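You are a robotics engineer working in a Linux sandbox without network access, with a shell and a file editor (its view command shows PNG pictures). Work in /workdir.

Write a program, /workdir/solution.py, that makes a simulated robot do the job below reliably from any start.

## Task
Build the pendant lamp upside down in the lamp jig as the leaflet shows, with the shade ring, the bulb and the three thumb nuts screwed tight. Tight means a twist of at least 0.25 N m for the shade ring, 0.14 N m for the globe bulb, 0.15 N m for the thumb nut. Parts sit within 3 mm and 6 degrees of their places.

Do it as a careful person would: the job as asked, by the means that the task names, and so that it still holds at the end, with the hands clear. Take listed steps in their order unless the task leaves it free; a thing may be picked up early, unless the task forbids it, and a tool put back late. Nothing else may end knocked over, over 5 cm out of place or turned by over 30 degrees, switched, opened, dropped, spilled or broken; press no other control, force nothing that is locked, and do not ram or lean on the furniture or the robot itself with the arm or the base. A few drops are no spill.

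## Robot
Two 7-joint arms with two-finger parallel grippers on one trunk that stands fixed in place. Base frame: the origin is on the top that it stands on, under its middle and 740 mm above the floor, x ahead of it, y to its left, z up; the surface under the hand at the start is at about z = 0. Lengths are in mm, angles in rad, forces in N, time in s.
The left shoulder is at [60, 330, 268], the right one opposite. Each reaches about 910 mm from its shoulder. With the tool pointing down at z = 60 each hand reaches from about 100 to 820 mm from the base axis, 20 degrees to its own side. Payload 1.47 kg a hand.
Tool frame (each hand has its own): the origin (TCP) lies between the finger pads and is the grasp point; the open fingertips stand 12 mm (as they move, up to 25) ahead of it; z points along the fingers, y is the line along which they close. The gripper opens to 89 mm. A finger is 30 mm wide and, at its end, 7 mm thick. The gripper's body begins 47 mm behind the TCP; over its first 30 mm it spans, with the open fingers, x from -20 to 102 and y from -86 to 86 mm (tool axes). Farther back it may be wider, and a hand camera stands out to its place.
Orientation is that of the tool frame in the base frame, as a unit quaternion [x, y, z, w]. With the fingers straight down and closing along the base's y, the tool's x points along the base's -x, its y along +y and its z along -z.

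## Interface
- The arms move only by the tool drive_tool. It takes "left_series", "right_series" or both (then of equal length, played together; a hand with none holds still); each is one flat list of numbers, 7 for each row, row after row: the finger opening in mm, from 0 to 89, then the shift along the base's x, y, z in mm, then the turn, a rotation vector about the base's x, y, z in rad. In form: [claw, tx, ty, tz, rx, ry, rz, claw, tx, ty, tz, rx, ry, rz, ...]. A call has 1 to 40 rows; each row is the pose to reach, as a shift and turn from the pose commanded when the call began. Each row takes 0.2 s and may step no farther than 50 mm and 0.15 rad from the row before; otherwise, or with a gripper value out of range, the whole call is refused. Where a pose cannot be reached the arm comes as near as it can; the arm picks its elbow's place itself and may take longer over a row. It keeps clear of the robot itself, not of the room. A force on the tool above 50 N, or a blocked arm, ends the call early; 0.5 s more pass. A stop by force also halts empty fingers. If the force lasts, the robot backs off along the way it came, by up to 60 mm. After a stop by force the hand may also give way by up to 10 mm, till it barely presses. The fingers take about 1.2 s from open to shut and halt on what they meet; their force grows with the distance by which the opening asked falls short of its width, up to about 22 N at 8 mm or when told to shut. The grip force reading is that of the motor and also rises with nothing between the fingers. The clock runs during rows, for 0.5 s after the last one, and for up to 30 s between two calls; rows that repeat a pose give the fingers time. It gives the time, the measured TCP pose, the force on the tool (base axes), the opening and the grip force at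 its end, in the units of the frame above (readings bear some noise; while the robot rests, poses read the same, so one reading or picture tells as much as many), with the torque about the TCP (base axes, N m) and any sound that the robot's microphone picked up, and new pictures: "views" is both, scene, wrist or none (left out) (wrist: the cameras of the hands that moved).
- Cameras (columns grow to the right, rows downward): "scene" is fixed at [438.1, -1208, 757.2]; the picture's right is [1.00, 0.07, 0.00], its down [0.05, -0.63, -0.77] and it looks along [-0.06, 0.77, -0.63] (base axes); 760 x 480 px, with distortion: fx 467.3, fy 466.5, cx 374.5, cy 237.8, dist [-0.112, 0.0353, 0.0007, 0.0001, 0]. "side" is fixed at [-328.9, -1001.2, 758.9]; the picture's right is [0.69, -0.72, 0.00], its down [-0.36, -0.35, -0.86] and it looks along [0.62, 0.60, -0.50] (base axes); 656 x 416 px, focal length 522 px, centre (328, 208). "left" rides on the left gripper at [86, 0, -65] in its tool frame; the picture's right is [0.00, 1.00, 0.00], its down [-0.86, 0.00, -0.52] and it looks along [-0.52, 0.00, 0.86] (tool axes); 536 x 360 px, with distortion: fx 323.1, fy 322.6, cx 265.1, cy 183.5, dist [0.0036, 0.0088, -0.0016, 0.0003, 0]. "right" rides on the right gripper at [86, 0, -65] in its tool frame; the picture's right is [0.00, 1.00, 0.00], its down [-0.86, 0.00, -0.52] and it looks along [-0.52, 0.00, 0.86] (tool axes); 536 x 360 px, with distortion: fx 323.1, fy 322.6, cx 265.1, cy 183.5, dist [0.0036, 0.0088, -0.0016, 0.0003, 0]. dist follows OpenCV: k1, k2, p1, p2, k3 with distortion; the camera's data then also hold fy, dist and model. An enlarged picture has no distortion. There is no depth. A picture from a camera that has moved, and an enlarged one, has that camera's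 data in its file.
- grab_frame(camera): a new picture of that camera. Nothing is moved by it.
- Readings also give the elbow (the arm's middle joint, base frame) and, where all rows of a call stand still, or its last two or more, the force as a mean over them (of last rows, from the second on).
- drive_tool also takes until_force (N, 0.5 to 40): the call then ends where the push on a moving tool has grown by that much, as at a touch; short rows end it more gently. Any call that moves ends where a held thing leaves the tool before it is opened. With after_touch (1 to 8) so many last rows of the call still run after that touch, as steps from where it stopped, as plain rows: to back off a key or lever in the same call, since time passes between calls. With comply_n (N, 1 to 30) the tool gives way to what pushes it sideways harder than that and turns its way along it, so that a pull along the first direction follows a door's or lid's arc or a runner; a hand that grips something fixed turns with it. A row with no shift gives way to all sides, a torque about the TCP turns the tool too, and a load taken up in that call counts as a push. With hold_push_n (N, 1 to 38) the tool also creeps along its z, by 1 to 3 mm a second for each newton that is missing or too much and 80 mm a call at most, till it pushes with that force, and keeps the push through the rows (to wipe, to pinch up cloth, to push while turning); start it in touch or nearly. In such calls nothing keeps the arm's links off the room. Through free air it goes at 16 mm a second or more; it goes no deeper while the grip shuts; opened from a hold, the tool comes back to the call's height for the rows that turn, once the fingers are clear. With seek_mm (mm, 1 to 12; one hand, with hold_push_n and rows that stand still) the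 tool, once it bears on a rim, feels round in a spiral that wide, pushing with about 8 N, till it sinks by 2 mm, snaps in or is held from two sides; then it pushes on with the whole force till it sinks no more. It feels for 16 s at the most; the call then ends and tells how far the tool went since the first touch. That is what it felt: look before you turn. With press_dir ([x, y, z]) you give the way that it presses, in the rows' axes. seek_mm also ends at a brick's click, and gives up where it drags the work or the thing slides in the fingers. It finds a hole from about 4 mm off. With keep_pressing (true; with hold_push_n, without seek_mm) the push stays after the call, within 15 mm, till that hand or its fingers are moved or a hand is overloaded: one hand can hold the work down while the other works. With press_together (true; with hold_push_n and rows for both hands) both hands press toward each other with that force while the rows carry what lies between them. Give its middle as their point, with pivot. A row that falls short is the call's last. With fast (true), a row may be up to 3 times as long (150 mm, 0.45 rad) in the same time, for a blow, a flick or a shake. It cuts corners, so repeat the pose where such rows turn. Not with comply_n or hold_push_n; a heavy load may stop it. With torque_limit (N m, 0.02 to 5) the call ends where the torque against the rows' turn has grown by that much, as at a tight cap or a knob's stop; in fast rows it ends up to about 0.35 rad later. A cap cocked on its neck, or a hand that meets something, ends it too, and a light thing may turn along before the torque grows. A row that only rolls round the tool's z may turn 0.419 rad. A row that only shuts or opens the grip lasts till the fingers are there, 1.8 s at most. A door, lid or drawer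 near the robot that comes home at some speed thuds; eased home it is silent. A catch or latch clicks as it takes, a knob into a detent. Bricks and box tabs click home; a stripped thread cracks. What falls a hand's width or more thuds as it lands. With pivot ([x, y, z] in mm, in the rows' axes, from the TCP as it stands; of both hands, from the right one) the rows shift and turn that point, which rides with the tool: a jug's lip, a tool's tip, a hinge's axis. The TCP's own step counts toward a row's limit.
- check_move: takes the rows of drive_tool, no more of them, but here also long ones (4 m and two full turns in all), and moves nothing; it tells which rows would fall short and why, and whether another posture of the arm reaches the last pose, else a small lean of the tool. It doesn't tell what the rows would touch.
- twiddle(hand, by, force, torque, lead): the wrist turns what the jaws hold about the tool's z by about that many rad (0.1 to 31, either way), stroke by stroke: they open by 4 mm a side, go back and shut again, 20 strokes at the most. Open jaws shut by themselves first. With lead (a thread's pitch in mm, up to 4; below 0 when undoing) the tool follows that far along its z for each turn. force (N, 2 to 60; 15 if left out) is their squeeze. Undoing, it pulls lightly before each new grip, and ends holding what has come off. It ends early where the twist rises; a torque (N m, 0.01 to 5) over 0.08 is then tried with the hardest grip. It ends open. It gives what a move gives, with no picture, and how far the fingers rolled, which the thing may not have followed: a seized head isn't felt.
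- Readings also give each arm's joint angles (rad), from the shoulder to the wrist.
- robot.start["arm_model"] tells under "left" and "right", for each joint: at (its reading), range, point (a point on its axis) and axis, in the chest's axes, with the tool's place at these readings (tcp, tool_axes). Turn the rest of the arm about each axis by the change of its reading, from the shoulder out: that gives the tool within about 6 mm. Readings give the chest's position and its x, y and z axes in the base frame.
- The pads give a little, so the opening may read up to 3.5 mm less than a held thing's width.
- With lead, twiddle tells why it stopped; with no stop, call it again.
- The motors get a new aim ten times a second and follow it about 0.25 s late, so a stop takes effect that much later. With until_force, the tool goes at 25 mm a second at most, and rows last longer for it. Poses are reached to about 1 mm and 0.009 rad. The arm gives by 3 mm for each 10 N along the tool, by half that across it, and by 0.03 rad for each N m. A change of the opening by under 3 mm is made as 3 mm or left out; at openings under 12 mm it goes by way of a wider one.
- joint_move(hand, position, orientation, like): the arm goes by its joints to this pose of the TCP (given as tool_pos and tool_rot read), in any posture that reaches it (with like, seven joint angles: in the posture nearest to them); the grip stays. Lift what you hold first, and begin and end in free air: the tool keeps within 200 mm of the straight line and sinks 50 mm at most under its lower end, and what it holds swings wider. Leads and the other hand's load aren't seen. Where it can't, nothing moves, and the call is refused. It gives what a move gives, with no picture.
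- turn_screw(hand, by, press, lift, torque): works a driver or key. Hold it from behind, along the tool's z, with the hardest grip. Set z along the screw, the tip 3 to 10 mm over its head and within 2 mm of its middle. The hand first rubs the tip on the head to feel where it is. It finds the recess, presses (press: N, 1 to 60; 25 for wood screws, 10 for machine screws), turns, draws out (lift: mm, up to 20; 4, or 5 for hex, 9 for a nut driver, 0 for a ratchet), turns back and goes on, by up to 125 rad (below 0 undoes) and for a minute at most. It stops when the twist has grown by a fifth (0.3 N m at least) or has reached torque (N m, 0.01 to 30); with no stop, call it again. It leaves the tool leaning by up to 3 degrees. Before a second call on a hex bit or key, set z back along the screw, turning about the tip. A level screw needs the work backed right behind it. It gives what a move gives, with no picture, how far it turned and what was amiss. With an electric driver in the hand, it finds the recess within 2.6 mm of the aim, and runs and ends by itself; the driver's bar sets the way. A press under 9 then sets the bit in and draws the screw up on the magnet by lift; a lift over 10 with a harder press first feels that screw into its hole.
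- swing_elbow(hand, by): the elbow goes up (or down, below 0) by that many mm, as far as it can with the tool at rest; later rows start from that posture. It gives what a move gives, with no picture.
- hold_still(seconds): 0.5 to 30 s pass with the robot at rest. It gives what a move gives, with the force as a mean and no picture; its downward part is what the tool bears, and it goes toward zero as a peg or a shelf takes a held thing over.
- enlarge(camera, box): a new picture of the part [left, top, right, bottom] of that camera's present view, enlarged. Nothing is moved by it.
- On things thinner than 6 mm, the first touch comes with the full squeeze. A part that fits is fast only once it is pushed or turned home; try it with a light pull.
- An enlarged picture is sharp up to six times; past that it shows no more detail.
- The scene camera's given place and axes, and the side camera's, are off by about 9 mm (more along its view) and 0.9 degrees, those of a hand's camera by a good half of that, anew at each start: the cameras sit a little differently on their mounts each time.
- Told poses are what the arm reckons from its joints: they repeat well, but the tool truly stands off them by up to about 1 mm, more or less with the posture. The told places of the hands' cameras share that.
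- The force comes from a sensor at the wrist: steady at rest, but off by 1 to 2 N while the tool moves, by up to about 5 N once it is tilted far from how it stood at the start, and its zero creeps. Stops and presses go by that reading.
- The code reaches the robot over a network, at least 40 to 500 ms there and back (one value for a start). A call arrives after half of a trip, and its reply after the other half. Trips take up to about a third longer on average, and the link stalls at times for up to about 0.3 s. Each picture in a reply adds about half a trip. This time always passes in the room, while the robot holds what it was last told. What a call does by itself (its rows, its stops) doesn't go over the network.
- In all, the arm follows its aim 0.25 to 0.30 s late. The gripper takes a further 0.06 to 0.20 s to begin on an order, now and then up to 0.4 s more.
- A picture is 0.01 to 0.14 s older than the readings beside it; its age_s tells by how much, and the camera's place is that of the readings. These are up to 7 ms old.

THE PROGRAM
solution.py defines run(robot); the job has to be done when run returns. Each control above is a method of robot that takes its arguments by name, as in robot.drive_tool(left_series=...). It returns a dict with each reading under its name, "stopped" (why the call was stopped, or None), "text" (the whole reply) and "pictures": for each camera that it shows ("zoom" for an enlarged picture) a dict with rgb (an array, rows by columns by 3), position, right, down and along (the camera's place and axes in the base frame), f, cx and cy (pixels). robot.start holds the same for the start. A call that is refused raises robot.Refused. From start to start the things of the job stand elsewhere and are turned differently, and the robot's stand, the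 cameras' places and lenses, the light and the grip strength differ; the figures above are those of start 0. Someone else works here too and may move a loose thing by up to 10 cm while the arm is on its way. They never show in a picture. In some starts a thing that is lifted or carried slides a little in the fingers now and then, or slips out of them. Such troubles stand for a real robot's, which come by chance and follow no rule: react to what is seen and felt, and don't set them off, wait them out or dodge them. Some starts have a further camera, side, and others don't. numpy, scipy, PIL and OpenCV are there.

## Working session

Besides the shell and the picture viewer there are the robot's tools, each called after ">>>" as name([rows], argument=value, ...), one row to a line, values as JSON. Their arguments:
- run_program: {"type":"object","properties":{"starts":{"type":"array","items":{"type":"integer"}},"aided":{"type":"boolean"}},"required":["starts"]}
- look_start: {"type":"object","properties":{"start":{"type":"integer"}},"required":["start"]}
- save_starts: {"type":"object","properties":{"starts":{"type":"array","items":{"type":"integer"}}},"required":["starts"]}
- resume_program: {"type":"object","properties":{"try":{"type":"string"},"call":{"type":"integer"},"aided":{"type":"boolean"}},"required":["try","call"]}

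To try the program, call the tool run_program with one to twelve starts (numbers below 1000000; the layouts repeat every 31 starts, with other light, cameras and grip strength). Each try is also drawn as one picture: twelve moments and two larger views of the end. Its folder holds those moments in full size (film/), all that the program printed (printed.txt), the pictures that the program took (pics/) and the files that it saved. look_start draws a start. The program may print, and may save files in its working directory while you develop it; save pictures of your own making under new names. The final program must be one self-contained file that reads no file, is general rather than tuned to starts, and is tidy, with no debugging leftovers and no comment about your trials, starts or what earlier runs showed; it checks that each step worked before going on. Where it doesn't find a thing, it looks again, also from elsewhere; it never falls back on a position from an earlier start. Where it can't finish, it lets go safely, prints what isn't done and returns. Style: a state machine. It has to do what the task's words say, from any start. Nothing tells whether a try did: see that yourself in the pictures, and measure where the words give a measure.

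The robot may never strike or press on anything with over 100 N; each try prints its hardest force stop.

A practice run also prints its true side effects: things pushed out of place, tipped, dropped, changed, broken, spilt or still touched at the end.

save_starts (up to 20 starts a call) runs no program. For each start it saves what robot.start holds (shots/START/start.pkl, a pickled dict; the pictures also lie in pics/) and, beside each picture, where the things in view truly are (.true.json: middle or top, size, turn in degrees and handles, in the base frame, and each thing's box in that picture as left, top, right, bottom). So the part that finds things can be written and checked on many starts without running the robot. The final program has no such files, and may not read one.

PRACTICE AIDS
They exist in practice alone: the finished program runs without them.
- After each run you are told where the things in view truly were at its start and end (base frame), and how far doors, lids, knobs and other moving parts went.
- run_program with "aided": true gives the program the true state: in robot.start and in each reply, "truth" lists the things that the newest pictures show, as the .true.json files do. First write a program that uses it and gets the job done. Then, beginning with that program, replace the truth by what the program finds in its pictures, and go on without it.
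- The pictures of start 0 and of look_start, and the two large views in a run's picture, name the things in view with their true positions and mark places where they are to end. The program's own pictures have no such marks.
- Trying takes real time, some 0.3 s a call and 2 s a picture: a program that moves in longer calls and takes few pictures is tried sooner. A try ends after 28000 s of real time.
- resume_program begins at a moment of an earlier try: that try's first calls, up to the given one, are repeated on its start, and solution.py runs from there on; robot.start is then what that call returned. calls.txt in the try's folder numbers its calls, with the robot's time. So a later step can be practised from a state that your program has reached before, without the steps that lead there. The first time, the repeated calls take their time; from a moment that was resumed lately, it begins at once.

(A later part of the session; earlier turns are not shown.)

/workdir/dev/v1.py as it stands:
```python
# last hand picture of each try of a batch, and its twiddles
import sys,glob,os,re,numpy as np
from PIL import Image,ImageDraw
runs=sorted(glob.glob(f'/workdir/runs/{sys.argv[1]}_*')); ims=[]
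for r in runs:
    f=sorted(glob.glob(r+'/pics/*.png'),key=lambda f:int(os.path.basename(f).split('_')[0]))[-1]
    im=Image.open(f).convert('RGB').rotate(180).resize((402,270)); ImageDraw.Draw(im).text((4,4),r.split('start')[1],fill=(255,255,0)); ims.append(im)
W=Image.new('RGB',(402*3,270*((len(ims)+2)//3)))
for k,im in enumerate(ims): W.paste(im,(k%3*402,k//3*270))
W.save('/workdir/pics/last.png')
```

>>> run_program(starts=[1026,1027,1029,1030,1032,1033,1034,1036,1039,1049,1052,1053])

```text
start 1026: the program ran to its end; ended at 1634 s after 621 calls; force stops 0; side effects: none; picture: runs/039_start1026/film.png
truly, at the start (base frame, mm): lamp socket middle [346.0, -406.0, 51.0], turned -2.0 degrees; neck sleeve middle [465.0, 3.0, 16.0], turned 21.0 degrees; brass collar middle [223.0, -62.0, 6.0], turned -178.0 degrees; dome shade middle [557.0, 316.0, 47.0], turned 140.0 degrees; heat washer middle [329.0, 38.0, 17.0], turned -87.0 degrees; wire guard middle [561.0, -603.0, 34.0], turned -94.0 degrees; shade ring middle [478.0, -99.0, 7.0], turned -64.0 degrees; globe bulb middle [354.0, -219.0, 20.0], turned -21.0 degrees; thumb nut middle [468.0, -179.0, 8.0], turned 81.0 degrees; thumb nut middle [375.0, -334.0, 8.0], turned -17.0 degrees; thumb nut middle [276.0, -122.0, 8.0], turned 36.0 degrees; washer rest middle [329.0, 38.0, 8.0], turned -87.0 degrees; socket block middle [485.0, -310.0, 19.0], turned -90.0 degrees; lamp leaflet middle [674.0, -150.0, 133.0], turned -90.0 degrees
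truly, at the end (base frame, mm): lamp socket middle [405.0, -129.0, 66.0], turned 87.0 degrees; neck sleeve middle [406.0, -130.0, 67.0], turned -14.0 degrees; brass collar middle [406.0, -130.0, 89.0], turned -167.0 degrees; dome shade middle [406.0, -130.0, 142.0], turned 43.0 degrees; heat washer middle [406.0, -129.0, 100.0], turned -122.0 degrees; wire guard middle [416.0, -128.0, 209.0], turned -77.0 degrees; shade ring middle [405.0, -129.0, 109.0], turned -80.0 degrees; globe bulb middle [405.0, -129.0, 137.0], turned 178.0 degrees; thumb nut middle [513.0, -105.0, 186.0], turned 32.0 degrees; thumb nut middle [373.0, -235.0, 186.0], turned -14.0 degrees; thumb nut middle [331.0, -49.0, 186.0], turned 32.0 degrees
GRIP: the fingers have missed the sleeve
No way is known to bring the washer to the jig.
Looking for the washer.
The lamp is built.

start 1027: the program ran to its end; ended at 1679 s after 569 calls; force stops 0; side effects: none; picture: runs/039_start1027/film.png
truly, at the start (base frame, mm): lamp socket middle [166.0, 77.0, 51.0], turned -134.0 degrees; neck sleeve middle [247.0, 484.0, 16.0], turned 7.0 degrees; brass collar middle [152.0, 259.0, 6.0], turned -151.0 degrees; dome shade middle [424.0, 696.0, 47.0], turned 17.0 degrees; heat washer middle [420.0, 408.0, 17.0], turned -94.0 degrees; wire guard middle [424.0, -212.0, 34.0], turned 106.0 degrees; shade ring middle [518.0, 270.0, 7.0], turned -172.0 degrees; globe bulb middle [256.0, 228.0, 20.0], turned 5.0 degrees; thumb nut middle [341.0, 217.0, 8.0], turned -95.0 degrees; thumb nut middle [343.0, 279.0, 8.0], turned -155.0 degrees; thumb nut middle [553.0, 94.0, 8.0], turned -100.0 degrees; washer rest middle [420.0, 408.0, 8.0], turned -94.0 degrees; socket block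 middle [485.0, 90.0, 19.0], turned -90.0 degrees; lamp leaflet middle [678.0, 255.0, 133.0], turned -90.0 degrees
truly, at the end (base frame, mm): lamp socket middle [405.0, 270.0, 66.0], turned -92.0 degrees; neck sleeve middle [406.0, 271.0, 67.0], turned -11.0 degrees; brass collar middle [405.0, 270.0, 89.0], turned 177.0 degrees; dome shade middle [405.0, 271.0, 142.0], turned -17.0 degrees; heat washer middle [406.0, 270.0, 100.0], turned -127.0 degrees; wire guard middle [396.0, 269.0, 209.0], turned 103.0 degrees; shade ring middle [405.0, 270.0, 109.0], turned 173.0 degrees; globe bulb middle [405.0, 270.0, 137.0], turned -138.0 degrees; thumb nut middle [480.0, 190.0, 186.0], turned 168.0 degrees; thumb nut middle [437.0, 376.0, 186.0], turned -91.0 degrees; thumb nut middle [298.0, 246.0, 186.0], turned -15.0 degrees
The lamp is built.

start 1029: the program ran to its end; ended at 1621 s after 539 calls; force stops 0; side effects: none; picture: runs/039_start1029/film.png
truly, at the start (base frame, mm): lamp socket middle [478.0, -181.0, 51.0], turned 91.0 degrees; neck sleeve middle [312.0, -390.0, 16.0], turned 44.0 degrees; brass collar middle [180.0, 37.0, 6.0], turned 94.0 degrees; dome shade middle [504.0, 274.0, 47.0], turned 161.0 degrees; heat washer middle [407.0, -4.0, 17.0], turned -74.0 degrees; wire guard middle [542.0, -558.0, 34.0], turned -106.0 degrees; shade ring middle [509.0, -30.0, 7.0], turned 15.0 degrees; globe bulb middle [321.0, -276.0, 20.0], turned 28.0 degrees; thumb nut middle [414.0, -375.0, 8.0], turned -22.0 degrees; thumb nut middle [225.0, -120.0, 8.0], turned 60.0 degrees; thumb nut middle [323.0, -140.0, 8.0], turned -26.0 degrees; washer rest middle [407.0, -4.0, 8.0], turned -74.0 degrees; socket block middle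 [485.0, -310.0, 19.0], turned -90.0 degrees; lamp leaflet middle [663.0, -177.0, 133.0], turned -89.0 degrees
truly, at the end (base frame, mm): lamp socket middle [405.0, -129.0, 66.0], turned 88.0 degrees; neck sleeve middle [405.0, -130.0, 67.0], turned 117.0 degrees; dome shade middle [406.0, -130.0, 142.0], turned -92.0 degrees; heat washer middle [405.0, -130.0, 100.0], turned -107.0 degrees; wire guard middle [416.0, -129.0, 209.0], turned -93.0 degrees; shade ring middle [405.0, -129.0, 109.0], turned 139.0 degrees; globe bulb middle [405.0, -129.0, 137.0], turned -151.0 degrees; thumb nut middle [516.0, -134.0, 186.0], turned 46.0 degrees; thumb nut middle [355.0, -32.0, 186.0], turned 115.0 degrees; thumb nut middle [347.0, -223.0, 186.0], turned -59.0 degrees
The lamp is built.

start 1030: the program ran to its end; ended at 1584 s after 595 calls; force stops 0; side effects: none; picture: runs/039_start1030/film.png
truly, at the start (base frame, mm): lamp socket middle [353.0, -376.0, 51.0], turned 1.0 degrees; neck sleeve middle [211.0, 26.0, 16.0], turned -131.0 degrees; brass collar middle [200.0, -150.0, 6.0], turned -50.0 degrees; dome shade middle [502.0, 248.0, 47.0], turned -93.0 degrees; heat washer middle [359.0, 15.0, 17.0], turned -70.0 degrees; wire guard middle [506.0, -532.0, 34.0], turned 96.0 degrees; shade ring middle [477.0, -119.0, 7.0], turned -71.0 degrees; globe bulb middle [334.0, -200.0, 20.0], turned 0.0 degrees; thumb nut middle [121.0, -181.0, 8.0], turned 180.0 degrees; thumb nut middle [536.0, -24.0, 8.0], turned 7.0 degrees; thumb nut middle [390.0, -267.0, 8.0], turned 70.0 degrees; washer rest middle [359.0, 15.0, 8.0], turned -70.0 degrees; lamp leaflet middle [679.0, -145.0, 133.0], turned -89.0 degrees; socket block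 middle [485.0, -310.0, 19.0], turned -90.0 degrees
truly, at the end (base frame, mm): lamp socket middle [405.0, -130.0, 66.0], turned -93.0 degrees; neck sleeve middle [405.0, -129.0, 67.0], turned -164.0 degrees; brass collar middle [405.0, -129.0, 89.0], turned -23.0 degrees; dome shade middle [405.0, -129.0, 142.0], turned -46.0 degrees; heat washer middle [405.0, -130.0, 100.0], turned -88.0 degrees; wire guard middle [408.0, -138.0, 209.0], turned -166.0 degrees; shade ring middle [405.0, -130.0, 109.0], turned 9.0 degrees; globe bulb middle [405.0, -130.0, 137.0], turned 149.0 degrees; thumb nut middle [432.0, -236.0, 186.0], turned 107.0 degrees; thumb nut middle [484.0, -52.0, 186.0], turned 77.0 degrees; thumb nut middle [299.0, -99.0, 186.0], turned 92.0 degrees
ALIGN: the left hand finds no way
The lamp is built.

start 1032: the program ran to its end; ended at 1586 s after 564 calls; force stops 0; side effects: none; picture: runs/039_start1032/film.png
truly, at the start (base frame, mm): lamp socket middle [555.0, -184.0, 31.0], turned 100.0 degrees; neck sleeve middle [483.0, -70.0, 16.0], turned 90.0 degrees; brass collar middle [158.0, 38.0, 6.0], turned 61.0 degrees; dome shade middle [475.0, 240.0, 47.0], turned -171.0 degrees; heat washer middle [380.0, 40.0, 17.0], turned -102.0 degrees; wire guard middle [383.0, -489.0, 34.0], turned 82.0 degrees; shade ring middle [331.0, -90.0, 7.0], turned 11.0 degrees; globe bulb middle [267.0, -363.0, 20.0], turned -82.0 degrees; thumb nut middle [368.0, -267.0, 8.0], turned 44.0 degrees; thumb nut middle [229.0, -53.0, 8.0], turned 144.0 degrees; thumb nut middle [245.0, -108.0, 8.0], turned 63.0 degrees; washer rest middle [380.0, 40.0, 8.0], turned -102.0 degrees; socket block middle [475.0, -262.0, 19.0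], turned -85.0 degrees; lamp leaflet middle [679.0, -127.0, 133.0], turned -89.0 degrees
truly, at the end (base frame, mm): lamp socket middle [405.0, -129.0, 66.0], turned -92.0 degrees; neck sleeve middle [406.0, -129.0, 67.0], turned 86.0 degrees; brass collar middle [406.0, -129.0, 89.0], turned 11.0 degrees; dome shade middle [405.0, -130.0, 142.0], turned 10.0 degrees; heat washer middle [405.0, -130.0, 100.0], turned -92.0 degrees; wire guard middle [398.0, -136.0, 209.0], turned 130.0 degrees; shade ring middle [405.0, -129.0, 109.0], turned -35.0 degrees; globe bulb middle [405.0, -129.0, 137.0], turned 118.0 degrees; thumb nut middle [386.0, -22.0, 186.0], turned 49.0 degrees; thumb nut middle [509.0, -168.0, 186.0], turned 88.0 degrees; thumb nut middle [321.0, -201.0, 186.0], turned 21.0 degrees
The lamp is built.

start 1033: the program ran to its end; ended at 1700 s after 625 calls; force stops 0; side effects: none; picture: runs/039_start1033/film.png
truly, at the start (base frame, mm): lamp socket middle [527.0, -205.0, 23.0], turned -114.0 degrees; neck sleeve middle [439.0, 38.0, 16.0], turned -3.0 degrees; brass collar middle [304.0, -277.0, 6.0], turned -16.0 degrees; dome shade middle [480.0, 237.0, 47.0], turned 79.0 degrees; heat washer middle [261.0, -98.0, 17.0], turned -113.0 degrees; wire guard middle [515.0, -561.0, 34.0], turned -5.0 degrees; shade ring middle [280.0, 9.0, 7.0], turned 51.0 degrees; globe bulb middle [361.0, -397.0, 20.0], turned -23.0 degrees; thumb nut middle [243.0, -475.0, 8.0], turned -30.0 degrees; thumb nut middle [529.0, -136.0, 8.0], turned 168.0 degrees; lamp leaflet middle [672.0, -168.0, 133.0], turned -89.0 degrees; socket block middle [485.0, -312.0, 19.0], turned -91.0 degrees; washer rest middle [261.0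, -98.0, 8.0], turned -113.0 degrees
truly, at the end (base frame, mm): lamp socket middle [405.0, -130.0, 66.0], turned 87.0 degrees; neck sleeve middle [405.0, -129.0, 67.0], turned -38.0 degrees; brass collar middle [405.0, -129.0, 89.0], turned -5.0 degrees; dome shade middle [406.0, -129.0, 142.0], turned -95.0 degrees; heat washer middle [405.0, -129.0, 100.0], turned -163.0 degrees; wire guard middle [403.0, -120.0, 209.0], turned 25.0 degrees; shade ring middle [405.0, -130.0, 109.0], turned 0.0 degrees; globe bulb middle [405.0, -130.0, 137.0], turned 176.0 degrees; thumb nut middle [516.0, -138.0, 186.0], turned -17.0 degrees; thumb nut middle [359.0, -30.0, 186.0], turned 127.0 degrees; thumb nut middle [344.0, -220.0, 186.0], turned 56.0 degrees
GRIP: the fingers do not get to the socket
GRIP: the fingers do not get to the sleeve
The lamp is built.

start 1034: the program ran to its end; ended at 1507 s after 528 calls; force stops 0; side effects: none; picture: runs/039_start1034/film.png
truly, at the start (base frame, mm): lamp socket middle [337.0, -320.0, 51.0], turned 135.0 degrees; neck sleeve middle [123.0, -114.0, 16.0], turned -146.0 degrees; brass collar middle [226.0, 44.0, 6.0], turned -18.0 degrees; dome shade middle [374.0, 273.0, 47.0], turned 143.0 degrees; heat washer middle [403.0, 5.0, 17.0], turned -121.0 degrees; wire guard middle [279.0, -560.0, 34.0], turned -122.0 degrees; shade ring middle [515.0, -81.0, 7.0], turned -111.0 degrees; globe bulb middle [283.0, -209.0, 20.0], turned -82.0 degrees; thumb nut middle [402.0, -299.0, 8.0], turned 86.0 degrees; thumb nut middle [143.0, -6.0, 8.0], turned 66.0 degrees; thumb nut middle [192.0, -116.0, 8.0], turned 107.0 degrees; socket block middle [485.0, -310.0, 19.0], turned -90.0 degrees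; washer rest middle [403.0, 5.0, 8.0], turned -121.0 degrees; lamp leaflet middle [680.0, -160.0, 133.0], turned -91.0 degrees
truly, at the end (base frame, mm): lamp socket middle [405.0, -129.0, 66.0], turned 88.0 degrees; neck sleeve middle [405.0, -129.0, 67.0], turned -114.0 degrees; brass collar middle [406.0, -129.0, 89.0], turned -6.0 degrees; dome shade middle [406.0, -129.0, 142.0], turned 164.0 degrees; heat washer middle [406.0, -129.0, 100.0], turned -168.0 degrees; wire guard middle [415.0, -126.0, 209.0], turned -76.0 degrees; shade ring middle [405.0, -129.0, 109.0], turned -125.0 degrees; globe bulb middle [405.0, -129.0, 137.0], turned 45.0 degrees; thumb nut middle [330.0, -49.0, 186.0], turned 138.0 degrees; thumb nut middle [512.0, -103.0, 186.0], turned 77.0 degrees; thumb nut middle [375.0, -234.0, 186.0], turned 100.0 degrees
The lamp is built.

start 1036: the program ran to its end; ended at 1599 s after 590 calls; force stops 0; side effects: none; picture: runs/039_start1036/film.png
truly, at the start (base frame, mm): lamp socket middle [566.0, -278.0, 36.0], turned 89.0 degrees; neck sleeve middle [194.0, 82.0, 16.0], turned 105.0 degrees; brass collar middle [255.0, -194.0, 6.0], turned -55.0 degrees; dome shade middle [495.0, 233.0, 47.0], turned -69.0 degrees; heat washer middle [346.0, 7.0, 17.0], turned -56.0 degrees; wire guard middle [577.0, -581.0, 34.0], turned 25.0 degrees; shade ring middle [394.0, -248.0, 7.0], turned -13.0 degrees; globe bulb middle [418.0, -339.0, 20.0], turned -15.0 degrees; thumb nut middle [278.0, -89.0, 8.0], turned -124.0 degrees; thumb nut middle [278.0, -264.0, 8.0], turned -156.0 degrees; washer rest middle [346.0, 7.0, 8.0], turned -56.0 degrees; lamp leaflet middle [679.0, -150.0, 133.0], turned -89.0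 degrees; socket block middle [485.0, -310.0, 19.0], turned -90.0 degrees
truly, at the end (base frame, mm): lamp socket middle [405.0, -129.0, 66.0], turned -92.0 degrees; neck sleeve middle [405.0, -129.0, 67.0], turned 56.0 degrees; brass collar middle [405.0, -129.0, 89.0], turned -44.0 degrees; dome shade middle [404.0, -129.0, 142.0], turned -154.0 degrees; heat washer middle [405.0, -128.0, 100.0], turned -90.0 degrees; wire guard middle [395.0, -127.0, 209.0], turned 85.0 degrees; shade ring middle [405.0, -129.0, 109.0], turned 21.0 degrees; globe bulb middle [405.0, -129.0, 137.0], turned 131.0 degrees; thumb nut middle [467.0, -38.0, 186.0], turned -73.0 degrees
GRIP: the fingers have missed the ring
The lamp is built.

start 1039: the program ran to its end; ended at 1700 s after 609 calls; force stops 0; side effects: none; picture: runs/039_start1039/film.png
truly, at the start (base frame, mm): lamp socket middle [199.0, -172.0, 51.0], turned 98.0 degrees; neck sleeve middle [208.0, 156.0, 16.0], turned 66.0 degrees; brass collar middle [387.0, -125.0, 6.0], turned 0.0 degrees; dome shade middle [436.0, 282.0, 47.0], turned 153.0 degrees; heat washer middle [232.0, 41.0, 17.0], turned -116.0 degrees; wire guard middle [353.0, -568.0, 34.0], turned 149.0 degrees; shade ring middle [393.0, 16.0, 7.0], turned -137.0 degrees; globe bulb middle [299.0, -331.0, 20.0], turned 0.0 degrees; thumb nut middle [239.0, -69.0, 8.0], turned -120.0 degrees; thumb nut middle [280.0, -261.0, 8.0], turned 156.0 degrees; thumb nut middle [383.0, -191.0, 8.0], turned -51.0 degrees; socket block middle [385.0, -310.0, 19.0], turned -90.0 degrees; lamp leaflet middle [563.0, -178.0, 133.0], turned -88.0 degrees; washer rest middle [232.0, 41.0, 8.0], turned -116.0 degrees
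truly, at the end (base frame, mm): lamp socket middle [305.0, -130.0, 66.0], turned 89.0 degrees; neck sleeve middle [306.0, -130.0, 67.0], turned 36.0 degrees; brass collar middle [306.0, -130.0, 89.0], turned 1.0 degrees; dome shade middle [305.0, -129.0, 142.0], turned -120.0 degrees; heat washer middle [306.0, -129.0, 100.0], turned -146.0 degrees; wire guard middle [315.0, -134.0, 209.0], turned -120.0 degrees; shade ring middle [305.0, -130.0, 109.0], turned -134.0 degrees; globe bulb middle [305.0, -130.0, 137.0], turned -59.0 degrees; thumb nut middle [401.0, -184.0, 186.0], turned -157.0 degrees; thumb nut middle [210.0, -184.0, 186.0], turned -103.0 degrees; thumb nut middle [305.0, -19.0, 186.0], turned -89.0 degrees
The lamp is built.

start 1049: the program ran to its end; ended at 1629 s after 550 calls; force stops 0; side effects: none; picture: runs/039_start1049/film.png
truly, at the start (base frame, mm): lamp socket middle [229.0, -29.0, 51.0], turned 131.0 degrees; neck sleeve middle [247.0, 311.0, 16.0], turned -97.0 degrees; brass collar middle [247.0, 475.0, 6.0], turned 111.0 degrees; dome shade middle [464.0, 710.0, 47.0], turned -166.0 degrees; heat washer middle [373.0, 499.0, 17.0], turned -70.0 degrees; wire guard middle [535.0, -111.0, 34.0], turned 170.0 degrees; shade ring middle [484.0, 343.0, 7.0], turned 154.0 degrees; globe bulb middle [351.0, 190.0, 20.0], turned 144.0 degrees; thumb nut middle [284.0, 45.0, 8.0], turned -20.0 degrees; thumb nut middle [456.0, 529.0, 8.0], turned 72.0 degrees; thumb nut middle [454.0, 249.0, 8.0], turned -145.0 degrees; socket block middle [485.0, 140.0, 19.0], turned -90.0 degrees; washer rest middle [373.0, 499.0, 8.0], turned -70.0 degrees; lamp leaflet middle [676.0, 296.0, 133.0], turned -92.0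 degrees
truly, at the end (base frame, mm): lamp socket middle [405.0, 320.0, 66.0], turned 89.0 degrees; neck sleeve middle [405.0, 320.0, 67.0], turned -160.0 degrees; dome shade middle [405.0, 320.0, 142.0], turned -167.0 degrees; heat washer middle [405.0, 320.0, 100.0], turned -72.0 degrees; wire guard middle [408.0, 309.0, 209.0], turned -167.0 degrees; shade ring middle [405.0, 320.0, 109.0], turned 170.0 degrees; globe bulb middle [405.0, 320.0, 137.0], turned -134.0 degrees; thumb nut middle [300.0, 352.0, 186.0], turned -44.0 degrees; thumb nut middle [429.0, 212.0, 186.0], turned 109.0 degrees; thumb nut middle [486.0, 394.0, 186.0], turned -104.0 degrees; washer rest middle [373.0, 499.0, 8.0], turned -70.0 degrees; valve block middle [435.0, -840.0, 14.0], turned -90.0 degrees
The lamp is built.

start 1052: the program ran to its end; ended at 1673 s after 544 calls; force stops 0; side effects: none; picture: runs/039_start1052/film.png
truly, at the start (base frame, mm): lamp socket middle [364.0, -283.0, 51.0], turned -139.0 degrees; neck sleeve middle [233.0, -360.0, 16.0], turned -92.0 degrees; brass collar middle [166.0, -259.0, 6.0], turned 95.0 degrees; dome shade middle [574.0, 275.0, 47.0], turned -141.0 degrees; heat washer middle [355.0, 5.0, 17.0], turned -90.0 degrees; wire guard middle [476.0, -615.0, 34.0], turned -165.0 degrees; shade ring middle [123.0, 10.0, 7.0], turned -140.0 degrees; globe bulb middle [457.0, -35.0, 20.0], turned -19.0 degrees; thumb nut middle [510.0, -45.0, 8.0], turned -173.0 degrees; thumb nut middle [238.0, -30.0, 8.0], turned -145.0 degrees; thumb nut middle [271.0, -113.0, 8.0], turned 7.0 degrees; socket block middle [485.0, -310.0, 19.0], turned -90.0 degrees; washer rest middle [355.0, 5.0, 8.0], turned -90.0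 degrees; lamp leaflet middle [674.0, -161.0, 133.0], turned -89.0 degrees
truly, at the end (base frame, mm): lamp socket middle [405.0, -129.0, 66.0], turned -92.0 degrees; brass collar middle [405.0, -129.0, 89.0], turned 152.0 degrees; dome shade middle [406.0, -130.0, 142.0], turned 27.0 degrees; heat washer middle [405.0, -130.0, 100.0], turned -108.0 degrees; wire guard middle [416.0, -130.0, 209.0], turned -93.0 degrees; shade ring middle [405.0, -129.0, 109.0], turned -124.0 degrees; globe bulb middle [405.0, -129.0, 137.0], turned 164.0 degrees; thumb nut middle [345.0, -222.0, 186.0], turned 148.0 degrees; thumb nut middle [515.0, -136.0, 186.0], turned 165.0 degrees; thumb nut middle [356.0, -31.0, 186.0], turned -17.0 degrees
The lamp is built.

start 1053: the program ran to its end; ended at 1790 s after 604 calls; force stops 0; side effects: none; picture: runs/039_start1053/film.png
truly, at the start (base frame, mm): lamp socket middle [381.0, -358.0, 23.0], turned 103.0 degrees; neck sleeve middle [205.0, -65.0, 16.0], turned -156.0 degrees; brass collar middle [161.0, 82.0, 6.0], turned -134.0 degrees; dome shade middle [530.0, 271.0, 47.0], turned -6.0 degrees; heat washer middle [305.0, 11.0, 17.0], turned -79.0 degrees; wire guard middle [350.0, -596.0, 34.0], turned -104.0 degrees; shade ring middle [253.0, -177.0, 7.0], turned 177.0 degrees; globe bulb middle [480.0, -161.0, 20.0], turned -134.0 degrees; thumb nut middle [357.0, -185.0, 8.0], turned 120.0 degrees; thumb nut middle [313.0, -407.0, 8.0], turned -31.0 degrees; thumb nut middle [365.0, -229.0, 8.0], turned -93.0 degrees; lamp leaflet middle [660.0, -130.0, 133.0], turned -90.0 degrees; washer rest middle [305.0, 11.0, 8.0], turned -79.0 degrees; socket block middle [495.0, -265.0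, 19.0], turned -75.0 degrees
truly, at the end (base frame, mm): lamp socket middle [405.0, -129.0, 66.0], turned 89.0 degrees; neck sleeve middle [406.0, -129.0, 67.0], turned -144.0 degrees; brass collar middle [405.0, -128.0, 89.0], turned 178.0 degrees; dome shade middle [406.0, -129.0, 142.0], turned 43.0 degrees; heat washer middle [406.0, -129.0, 100.0], turned -99.0 degrees; wire guard middle [416.0, -126.0, 209.0], turned -77.0 degrees; shade ring middle [405.0, -129.0, 109.0], turned 162.0 degrees; globe bulb middle [405.0, -129.0, 137.0], turned -122.0 degrees; thumb nut middle [513.0, -105.0, 186.0], turned 40.0 degrees; thumb nut middle [373.0, -234.0, 186.0], turned 118.0 degrees; thumb nut middle [332.0, -48.0, 186.0], turned -1.0 degrees
The lamp is built.
```

```bash
cd /workdir; python3 dev/v1.py 039; for d in runs/039_*; do echo -n "$d "; awk '/^APPROACH/{k=$5; new=1} /twidd/{if(new){printf " | %s",k; new=0}; match($0,/rolled: -?[0-9.]+/); printf " %.1f%s", substr($0,RSTART+8,RLENGTH-8), ($0~/torque asked/)?"T":($0~/stopped/)?"?":""} END{print ""}' $d/log.txt; done
```

```text
runs/039_start1026  | ring 16.8 2.1T 0.0T | bulb 18.6T 0.0T | nut 18.5 19.5 0.0T 0.0T | nut 18.9 15.7 3.2T 0.0T | nut 19.7 15.7 2.2T 0.0T
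runs/039_start1027  | ring 19.1T 0.0T | bulb 16.9 1.7T 0.0T | nut 18.2 15.7 3.8T 0.0T | nut 18.7 15.7 3.5T 0.0T | nut 16.2 15.7 5.6T 0.0T
runs/039_start1029  | ring 18.0 0.7T 0.1T | bulb 18.6T 0.0T | nut 16.6 15.7 5.6T 0.0T | nut 19.4 15.9 2.5T 0.0T | nut 19.5 15.7 2.6T 0.0T
runs/039_start1030  | ring 18.3T 0.1T | bulb 18.6T 0.0T | nut 20.8 15.7 1.5T 0.0T | nut 18.5 15.7 3.9T 0.0T | nut 20.2 15.5 2.6T 0.0T
runs/039_start1032  | ring 18.3 0.7T 0.0T | bulb 16.1 2.8T 0.0T | nut 16.2 15.7 5.7T 0.0T | nut 20.2 15.7 2.6T 0.0T | nut 19.2 15.7 2.3T 0.0T
runs/039_start1033  | ring 19.0T 0.0T | bulb 18.5T 0.0T | nut 17.8 15.9 4.7T 0.0T | nut 19.7 15.7 2.5T 0.0T | nut 18.3 15.7 3.9T 0.0T
runs/039_start1034  | ring 18.3T 0.1T | bulb 18.5 0.2T 0.0T | nut 17.8 16.4 3.9T 0.0T | nut 18.7 15.7 3.8T 0.0T | nut 19.2 15.7 2.5T 0.0T
runs/039_start1036  | ring 19.4T 0.1T | bulb 18.9T 0.0T | nut 19.0 15.7 3.2T 0.0T | nut 18.3 15.9 3.8T 0.0T | nut 18.3 16.2 2.5T 0.0T
runs/039_start1039  | ring 19.2T 0.0T | bulb 18.0 0.8T 0.0T | nut 17.6 16.4 3.6T 0.0T | nut 18.9 15.7 3.2T 0.0T | nut 19.9 15.7 2.1T 0.0T
runs/039_start1049  | ring 18.2 0.8T 0.0T | bulb 15.9 2.8T 0.0T | nut 17.5 15.7 5.2T 0.0T | nut 17.8 15.5 4.3T 0.0T | nut 19.0 15.7 2.6T 0.0T
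runs/039_start1052  | ring 19.0T 0.0T | bulb 16.6 2.0T 0.0T | nut 17.6 15.7 5.2T 0.0T | nut 18.5 18.9 1.0T 0.0T | nut 19.5 15.7 2.4T 0.0T
runs/039_start1053  | ring 18.3T 0.0T | bulb 16.9 2.0T 0.0T | nut 18.5 16.4 2.5T 0.0T | nut 18.9 15.7 3.2T 0.0T | nut 16.6 15.7 5.5T 0.0T
```

View /workdir/runs/039_start1036/film.png

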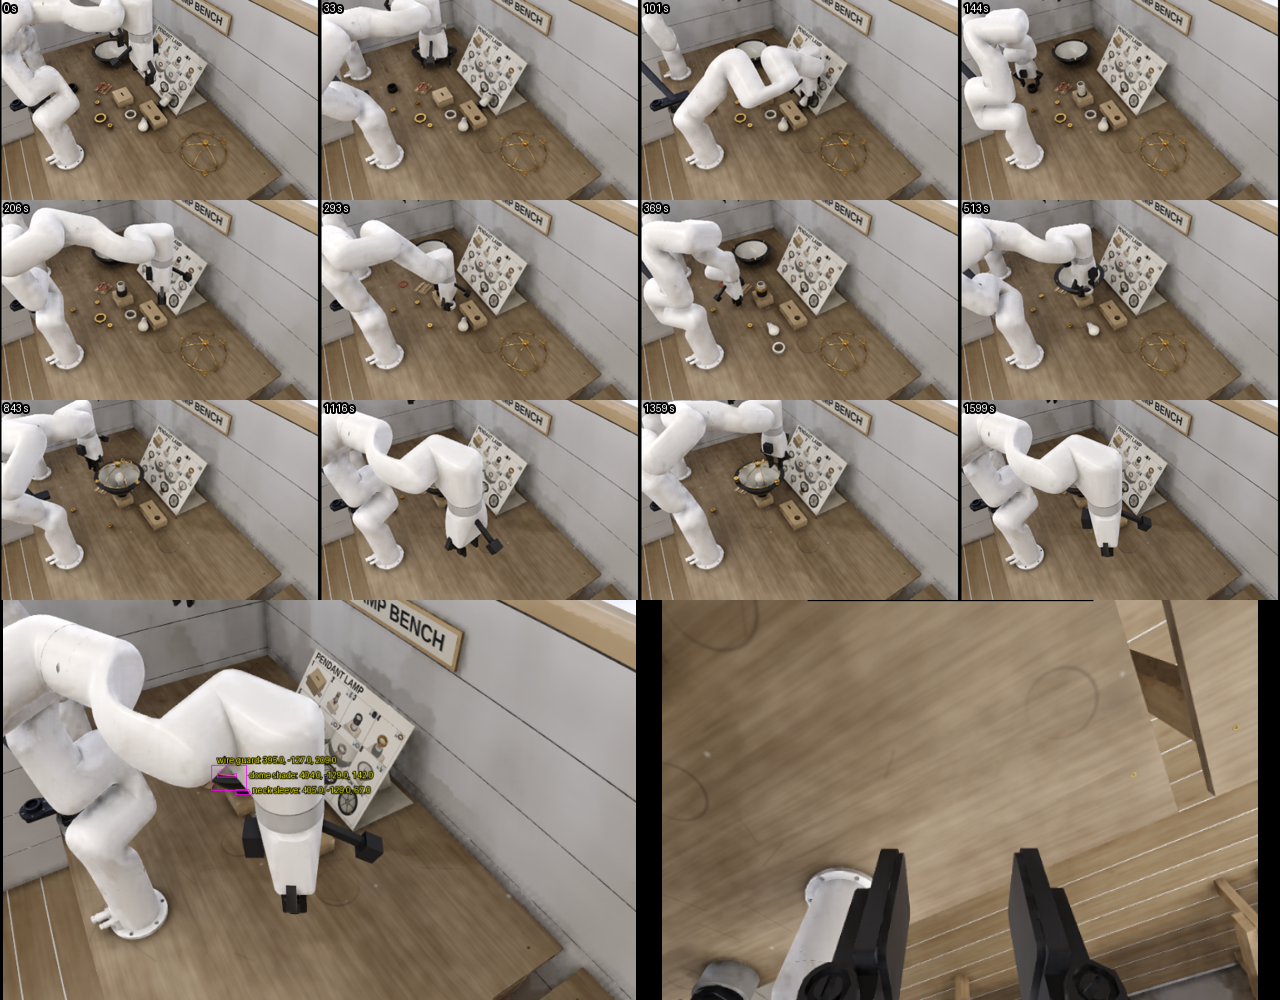

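View /workdir/pics/last.png

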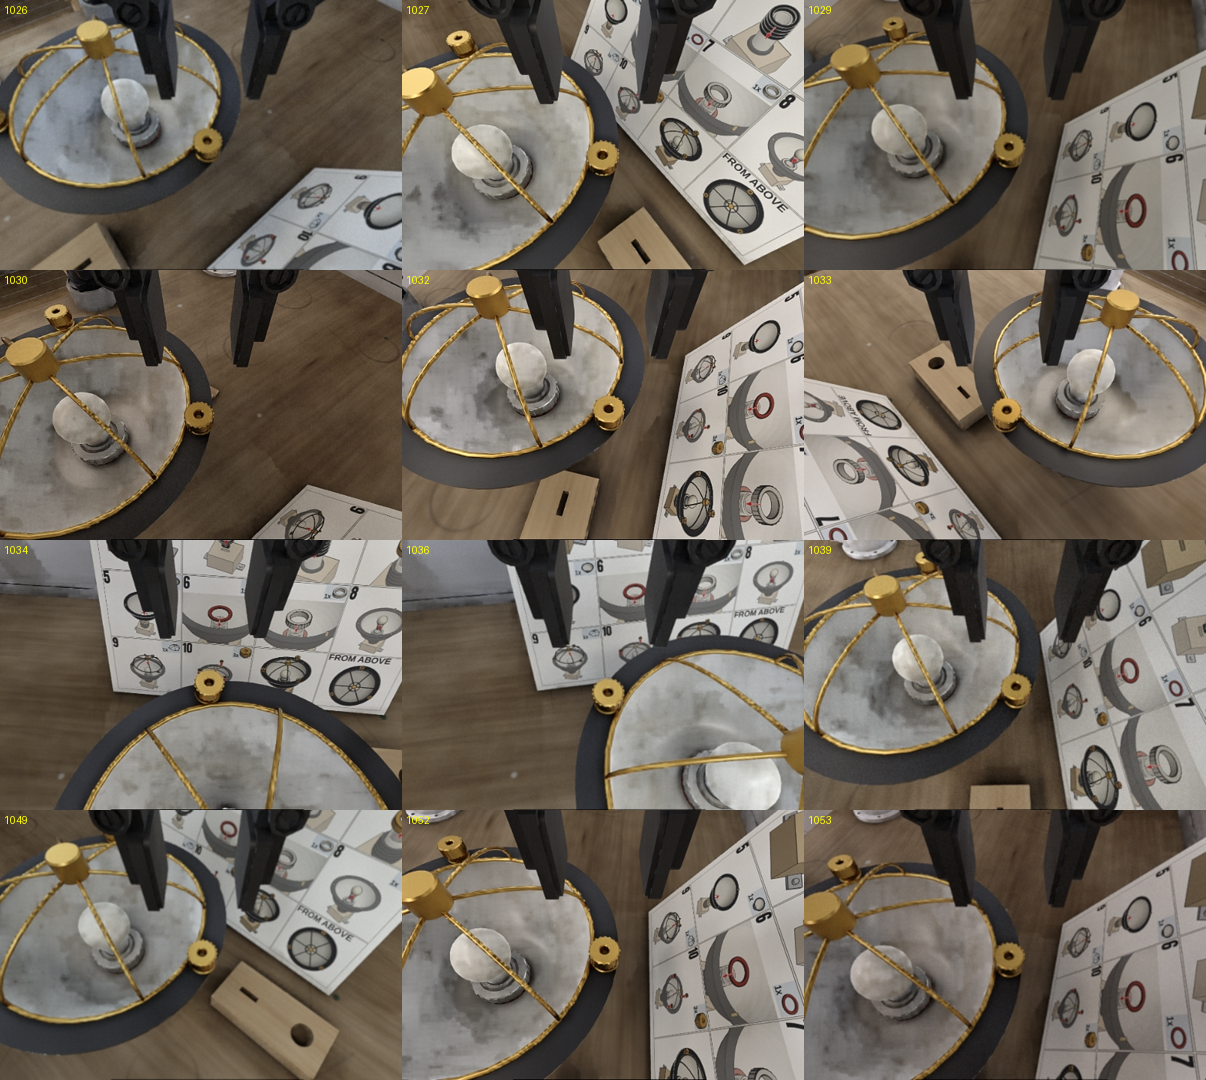

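```bash
cd /workdir; grep -n "^[A-Z>]" runs/039_start1026/log.txt | sed -n 1,70p | cut -c1-170; echo; grep -n "no way" -B8 -A6 runs/039_start1030/log.txt | cut -c1-200
```

```text
1:SURVEY t=0 real=0 
24:PLAN t=47.6 real=260 
25:APPROACH t=47.6 real=283 left socket spot=None
29:GRIP t=84.8 real=347 
35:ALIGN t=94.5 real=367 
47:INSERT t=104.4 real=412 
60:CHECK t=119.7 real=469 
65:PLAN t=121.9 real=479 
66:APPROACH t=121.9 real=482 left sleeve spot=None
70:GRIP t=128.8 real=500 
75:>> GRIP: the fingers have missed the sleeve
76:RECOVER t=136.3 real=520 
79:SEARCH t=139.0 real=526 
94:PLAN t=152.0 real=562 
95:APPROACH t=152.0 real=565 left sleeve spot=None
99:GRIP t=160.1 real=588 
105:ALIGN t=169.8 real=612 
112:INSERT t=174.2 real=629 
126:CHECK t=193.5 real=691 
130:PLAN t=193.5 real=693 
131:APPROACH t=193.5 real=698 left collar spot=None
136:GRIP t=202.4 real=719 
142:ALIGN t=212.5 real=746 
150:INSERT t=217.0 real=767 
163:CHECK t=232.7 real=828 
167:PLAN t=232.7 real=830 
168:APPROACH t=232.7 real=833 left ring spot=[480.   87.5   0. ]
172:GRIP t=240.5 real=853 
178:SET_ASIDE t=250.1 real=878 
189:PLAN t=265.7 real=936 
190:APPROACH t=265.7 real=938 right bulb spot=[ 391.  -420.6   12.1]
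195:GRIP t=273.1 real=962 
201:SET_ASIDE t=282.6 real=993 
214:PLAN t=302.2 real=1067 
215:APPROACH t=302.2 real=1070 left nut spot=[200.  -52.5   0. ]
220:GRIP t=311.6 real=1099 
226:SET_ASIDE t=321.2 real=1131 
235:PLAN t=333.6 real=1186 
236:APPROACH t=333.6 real=1191 left nut spot=[220.   27.5   0. ]
242:GRIP t=344.8 real=1219 
248:SET_ASIDE t=353.8 real=1245 
260:PLAN t=370.5 real=1294 
261:APPROACH t=370.5 real=1299 left shade spot=None
265:GRIP t=378.4 real=1320 
271:ALIGN t=388.3 real=1348 
277:INSERT t=392.8 real=1368 
292:CHECK t=412.9 real=1450 
297:PLAN t=414.7 real=1457 
298:APPROACH t=414.7 real=1457 left washer spot=None
300:PLAN t=417.4 real=1468 
301:APPROACH t=417.4 real=1469 right washer spot=None
304:PLAN t=427.5 real=1496 
305:APPROACH t=427.5 real=1496 right nut spot=[220.   87.5   0. ]
311:GRIP t=443.4 real=1535 
317:SET_ASIDE t=454.2 real=1568 
326:PLAN t=466.9 real=1608 
327:APPROACH t=466.9 real=1610 right nut spot=[300.  147.5   0. ]
331:GRIP t=471.6 real=1619 
337:SET_ASIDE t=481.9 real=1641 
346:PLAN t=494.2 real=1678 
347:APPROACH t=494.2 real=1678 right nut spot=[340.  187.5   0. ]
351:GRIP t=497.8 real=1689 
357:SET_ASIDE t=508.5 real=1723 
366:PLAN t=520.9 real=1775 
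367:>> No way is known to bring the washer to the jig.
368:>> Looking for the washer.
369:SEARCH t=520.9 real=1775 
380:PLAN t=535.4 real=1819 
381:APPROACH t=535.4 real=1820 right washer spot=None
386:GRIP t=542.1 real=1840 

31-  #42 87.6 driveF l p[360.0,-355.5,96.3] F[-0.2,-0.4,0.3] M[0.08,-0.02,0.02] g56.1 
32-  #43 89.4 driveF l p[355.7,-369.6,79.9] F[-0.3,-0.2,0.2] M[0.05,-0.02,0.02] g56.1 
33-  #44 91.0 drive l p[355.5,-369.6,80.2] F[-0.2,-0.4,0.6] M[0.06,-0.01,0.01] g37.6 
34-  #45 92.8 drive l p[355.4,-369.5,120.3] F[0.1,-0.5,-1.1] M[0.09,0.01,-0.02] g37.6 
35-ALIGN t=92.8 real=414 
36-   fit0@46 (0.07, 256) 0.28 moved [ 3.2 -1.4 20.4] socket [ 360.8 -366.7   62.1] tilt 10.1  
37-   fit1@46 (0.32, 337) 0.39 moved [-1.2 -6.9 14.1] socket [ 358.2 -378.9   74.8] tilt 4.2  
38-   fit2@46 (0.39, 225) 0.38 moved [0.2 0.5 0. ] socket [ 358.5 -378.2   74.8] tilt 4.2  
39:>> ALIGN: the left hand finds no way
40-RECOVER t=92.8 real=417 
41-  #47 95.6 drive l p[355.7,-369.3,140.4] F[-0.2,-0.7,-1.2] M[0.1,-0.02,0.0] g37.6 
42-SET_ASIDE t=95.6 real=426 
43-  #48 97.7 joint l p[347.1,-383.5,129.8] F[-0.2,-0.5,-0.9] M[0.14,0.0,0.02] g37.6 
44-  #49 99.5 joint l p[342.7,-392.0,116.3] F[-0.3,-0.6,-1.0] M[0.17,0.01,0.03] g37.6 
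45-  #50 101.3 joint l p[340.6,-394.3,100.8] F[-0.5,-0.3,-0.8] M[0.18,0.0,0.06] g37.6 
```

```bash
cd /workdir; cat dev/v1.py; grep -n "^[A-Z>]" runs/039_start1036/log.txt | tail -42 | cut -c1-100 | tr '\n' ';'; echo; sed -n 296,326p runs/039_start1026/log.txt | cut -c1-170; sed -n 366,392p runs/039_start1026/log.txt | cut -c1-170
```

```text
# last hand picture of each try of a batch, and its twiddles
import sys,glob,os,re,numpy as np
from PIL import Image,ImageDraw
runs=sorted(glob.glob(f'/workdir/runs/{sys.argv[1]}_*')); ims=[]
for r in runs:
    f=sorted(glob.glob(r+'/pics/*.png'),key=lambda f:int(os.path.basename(f).split('_')[0]))[-1]
    im=Image.open(f).convert('RGB').rotate(180).resize((402,270)); ImageDraw.Draw(im).text((4,4),r.split('start')[1],fill=(255,255,0)); ims.append(im)
W=Image.new('RGB',(402*3,270*((len(ims)+2)//3)))
for k,im in enumerate(ims): W.paste(im,(k%3*402,k//3*270))
W.save('/workdir/pics/last.png')
563:CHECK t=927.0 real=3632 ;567:SCREW t=927.0 real=3634 ;576:CHECK t=996.6 real=4112 ;580:SCREW t=996.6 real=4114 ;589:CHECK t=1038.9 real=4351 ;593:SCREW t=1038.9 real=4352 ;602:CHECK t=1060.6 real=4458 ;606:PLAN t=1060.6 real=4460 ;607:APPROACH t=1060.6 real=4469 left nut spot=[220.   -9.9   0. ];613:GRIP t=1080.5 real=4525 ;619:SET_ASIDE t=1091.7 real=4559 ;631:PLAN t=1110.2 real=4629 ;632:APPROACH t=1110.2 real=4630 right nut spot=None;640:GRIP t=1122.7 real=4668 ;646:ALIGN t=1132.8 real=4694 ;655:INSERT t=1139.7 real=4723 ;667:CHECK t=1150.2 real=4779 ;671:SCREW t=1150.2 real=4781 ;680:CHECK t=1222.1 real=5214 ;684:SCREW t=1222.1 real=5216 ;693:CHECK t=1292.5 real=5731 ;697:SCREW t=1292.5 real=5733 ;706:CHECK t=1337.5 real=6041 ;710:SCREW t=1337.5 real=6043 ;719:CHECK t=1359.0 real=6159 ;723:PLAN t=1359.0 real=6162 ;724:APPROACH t=1359.0 real=6162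 left nut spot=None;730:GRIP t=1367.6 real=6193 ;736:ALIGN t=1378.3 real=6236 ;744:INSERT t=1383.8 real=6273 ;756:CHECK t=1395.4 real=6363 ;760:SCREW t=1395.4 real=6365 ;769:CHECK t=1468.6 real=6786 ;773:SCREW t=1468.6 real=6788 ;782:CHECK t=1538.6 real=7115 ;786:SCREW t=1538.6 real=7117 ;795:CHECK t=1573.8 real=7302 ;799:SCREW t=1573.8 real=7304 ;808:CHECK t=1595.4 real=7396 ;812:PLAN t=1595.4 real=7398 ;813:FINISH t=1595.4 real=7398 ;815:>> The lamp is built.;
   height shade 80.0
PLAN t=414.7 real=1457 
APPROACH t=414.7 real=1457 left washer spot=None
  #233 417.4 drive l p[405.1,-131.1,279.6] F[0.5,-0.6,-0.5] M[0.07,0.08,0.0] g73.6 
PLAN t=417.4 real=1468 
APPROACH t=417.4 real=1469 right washer spot=None
  #234 426.3 joint l p[459.3,349.5,369.9] F[0.7,-0.3,-0.9] M[0.03,0.1,0.0] g73.6 
  #235 427.5 drive r p[276.2,-666.9,369.2] F[0.2,0.2,0.1] M[-0.02,0.03,0.0] g73.6 
PLAN t=427.5 real=1496 
APPROACH t=427.5 real=1496 right nut spot=[220.   87.5   0. ]
  #236 435.9 drive r p[276.2,-667.0,369.1] F[0.3,0.2,0.1] M[-0.01,0.04,0.0] g39.5 
  #237 438.8 joint r p[463.7,-300.3,290.8] F[0.2,-0.1,-0.2] M[0.03,0.02,0.0] g39.5 
  #238 441.4 joint r p[221.6,26.7,213.8] F[0.2,0.4,0.0] M[-0.04,0.01,-0.01] g39.5 
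  #239 443.4 drive r p[220.5,27.0,107.7] F[0.2,-0.2,0.1] M[0.04,0.01,-0.02] g39.5 
   sight@240 150 [(0.52, 142), (0.52, 142), (0.52, 141)] moved [-0.6  1.1  0.1] nut [220.1  28.1   0.2] tilt 0.0  
GRIP t=443.4 real=1535 
  #241 445.4 drive r p[219.2,28.2,97.8] F[0.1,0.0,-0.1] M[0.01,0.01,0.0] g39.5 
  #242 448.6 driveF r p[219.7,28.0,49.3] F[0.2,0.0,-0.2] M[0.01,0.03,-0.01] g39.5 
  #243 450.4 driveF r p[219.8,28.3,27.1] F[0.4,-0.1,0.2] M[0.03,0.05,0.0] g39.5 
  #244 452.5 drive r p[219.7,28.4,27.2] F[0.3,-0.1,0.2] M[0.03,0.03,0.0] g20.4 
  #245 454.2 drive r p[220.1,28.5,68.1] F[0.4,-0.1,-0.6] M[0.03,0.06,-0.01] g20.4 
SET_ASIDE t=454.2 real=1568 
  #246 455.6 joint r p[219.7,88.5,82.0] F[0.4,-0.3,0.0] M[0.05,0.05,-0.01] g20.4 
  #247 456.4 drive r p[219.6,87.7,59.3] F[0.2,-0.1,-0.4] M[0.02,0.02,0.0] g20.4 
  #248 459.6 driveF r p[219.9,87.2,40.8] F[0.6,0.0,-0.3] M[0.01,0.09,-0.01] g20.4 
  #249 462.8 driveF r p[219.6,87.5,27.2] F[0.6,-0.2,0.3] M[0.02,0.08,-0.01] g20.4 stopped in row 13 (right hand): TOUCH
  #250 463.9 driveF r p[219.6,87.5,27.2] F[0.4,-0.3,0.4] M[0.0,0.05,-0.02] g20.4 stopped in row 3 (right hand): TOUCH
  #251 465.3 drive r p[219.6,87.5,27.2] F[0.7,0.1,0.3] M[0.0,0.09,-0.01] g34.4 
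  #252 466.9 drive r p[219.9,87.3,107.1] F[0.4,0.1,0.0] M[-0.01,0.06,-0.01] g34.4 
   sight@253 100 [(0.53, 142), (0.53, 142), (0.53, 141)] moved [-0.3 -0.2  0.4] nut [219.7  87.3   0.4] tilt 0.0  
PLAN t=466.9 real=1608 
PLAN t=520.9 real=1775 
>> No way is known to bring the washer to the jig.
>> Looking for the washer.
SEARCH t=520.9 real=1775 
  #286 523.8 drive r p[339.9,187.8,108.6] F[0.2,0.0,0.1] M[0.0,0.03,0.0] g88.8 
  #287 525.4 joint r p[330.5,36.5,329.7] F[0.3,-0.5,0.0] M[0.07,0.03,0.0] g88.8 
  #288 527.5 joint r p[330.1,36.7,329.3] F[0.1,-0.1,0.0] M[0.02,0.02,0.0] g88.8 
  #290 530.1 joint r p[330.7,36.6,328.9] F[-0.3,-0.1,0.0] M[0.03,-0.06,-0.01] g88.8 
  #292 532.8 joint r p[330.8,36.8,329.1] F[0.2,0.0,0.1] M[0.0,0.03,0.0] g88.8 
  #294 535.4 joint r p[330.8,36.7,329.1] F[0.1,0.0,0.1] M[0.01,0.01,-0.01] g88.8 
   sight@295 40 [(0.53, 1113)] moved [-0.2  0.2  0. ] ring [479.9  87.    0. ] tilt 0.0  
   sight@295 40 [(0.62, 430)] moved [-0.5  0.8 -0.3] nut [199.9 -52.1   0. ] tilt 0.0  
   sight@295 40 [(0.59, 430)] moved [ 0.5 -0.3 -0.3] nut [340.4 187.3   0. ] tilt 0.0  
   have [('leaflet', 719, -153), ('shade', 406, -130), ('guard', 546, -593), ('block', 485, -311), ('jig', 405, -131), ('bulb', 361, -452), ('collar', 405, -131), ('ring'
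PLAN t=535.4 real=1819 
APPROACH t=535.4 real=1820 right washer spot=None
  #296 538.8 drive r p[330.8,36.7,329.2] F[0.1,0.0,0.2] M[0.02,0.01,0.0] g73.6 
  #297 540.9 joint r p[328.9,38.6,175.1] F[-0.1,-0.2,0.3] M[0.04,-0.02,-0.01] g73.6 
  #298 542.1 drive r p[328.5,37.9,115.4] F[0.6,-0.3,0.0] M[0.05,0.09,0.0] g73.6 
   sight@299 150 [(0.57, 395)] moved [ 0.8 -0.1  0.1] washer [329.7  38.1  15.1] tilt 0.0  
GRIP t=542.1 real=1840 
  #300 543.1 drive r p[330.0,37.5,106.2] F[-0.3,-0.1,0.4] M[0.02,-0.06,0.0] g73.6 
  #301 546.1 driveF r p[329.9,37.9,58.3] F[0.3,-0.2,0.4] M[0.05,0.04,-0.01] g73.6 
  #302 547.9 driveF r p[329.6,38.1,35.7] F[0.3,-0.1,0.2] M[0.03,0.04,-0.01] g73.6 
  #303 550.0 drive r p[329.9,38.1,35.7] F[0.1,0.1,0.1] M[-0.01,0.01,0.0] g54.9 
  #304 551.7 drive r p[329.5,38.2,76.0] F[0.3,0.0,0.3] M[0.0,0.04,-0.01] g54.9 
ALIGN t=551.7 real=1874 
```

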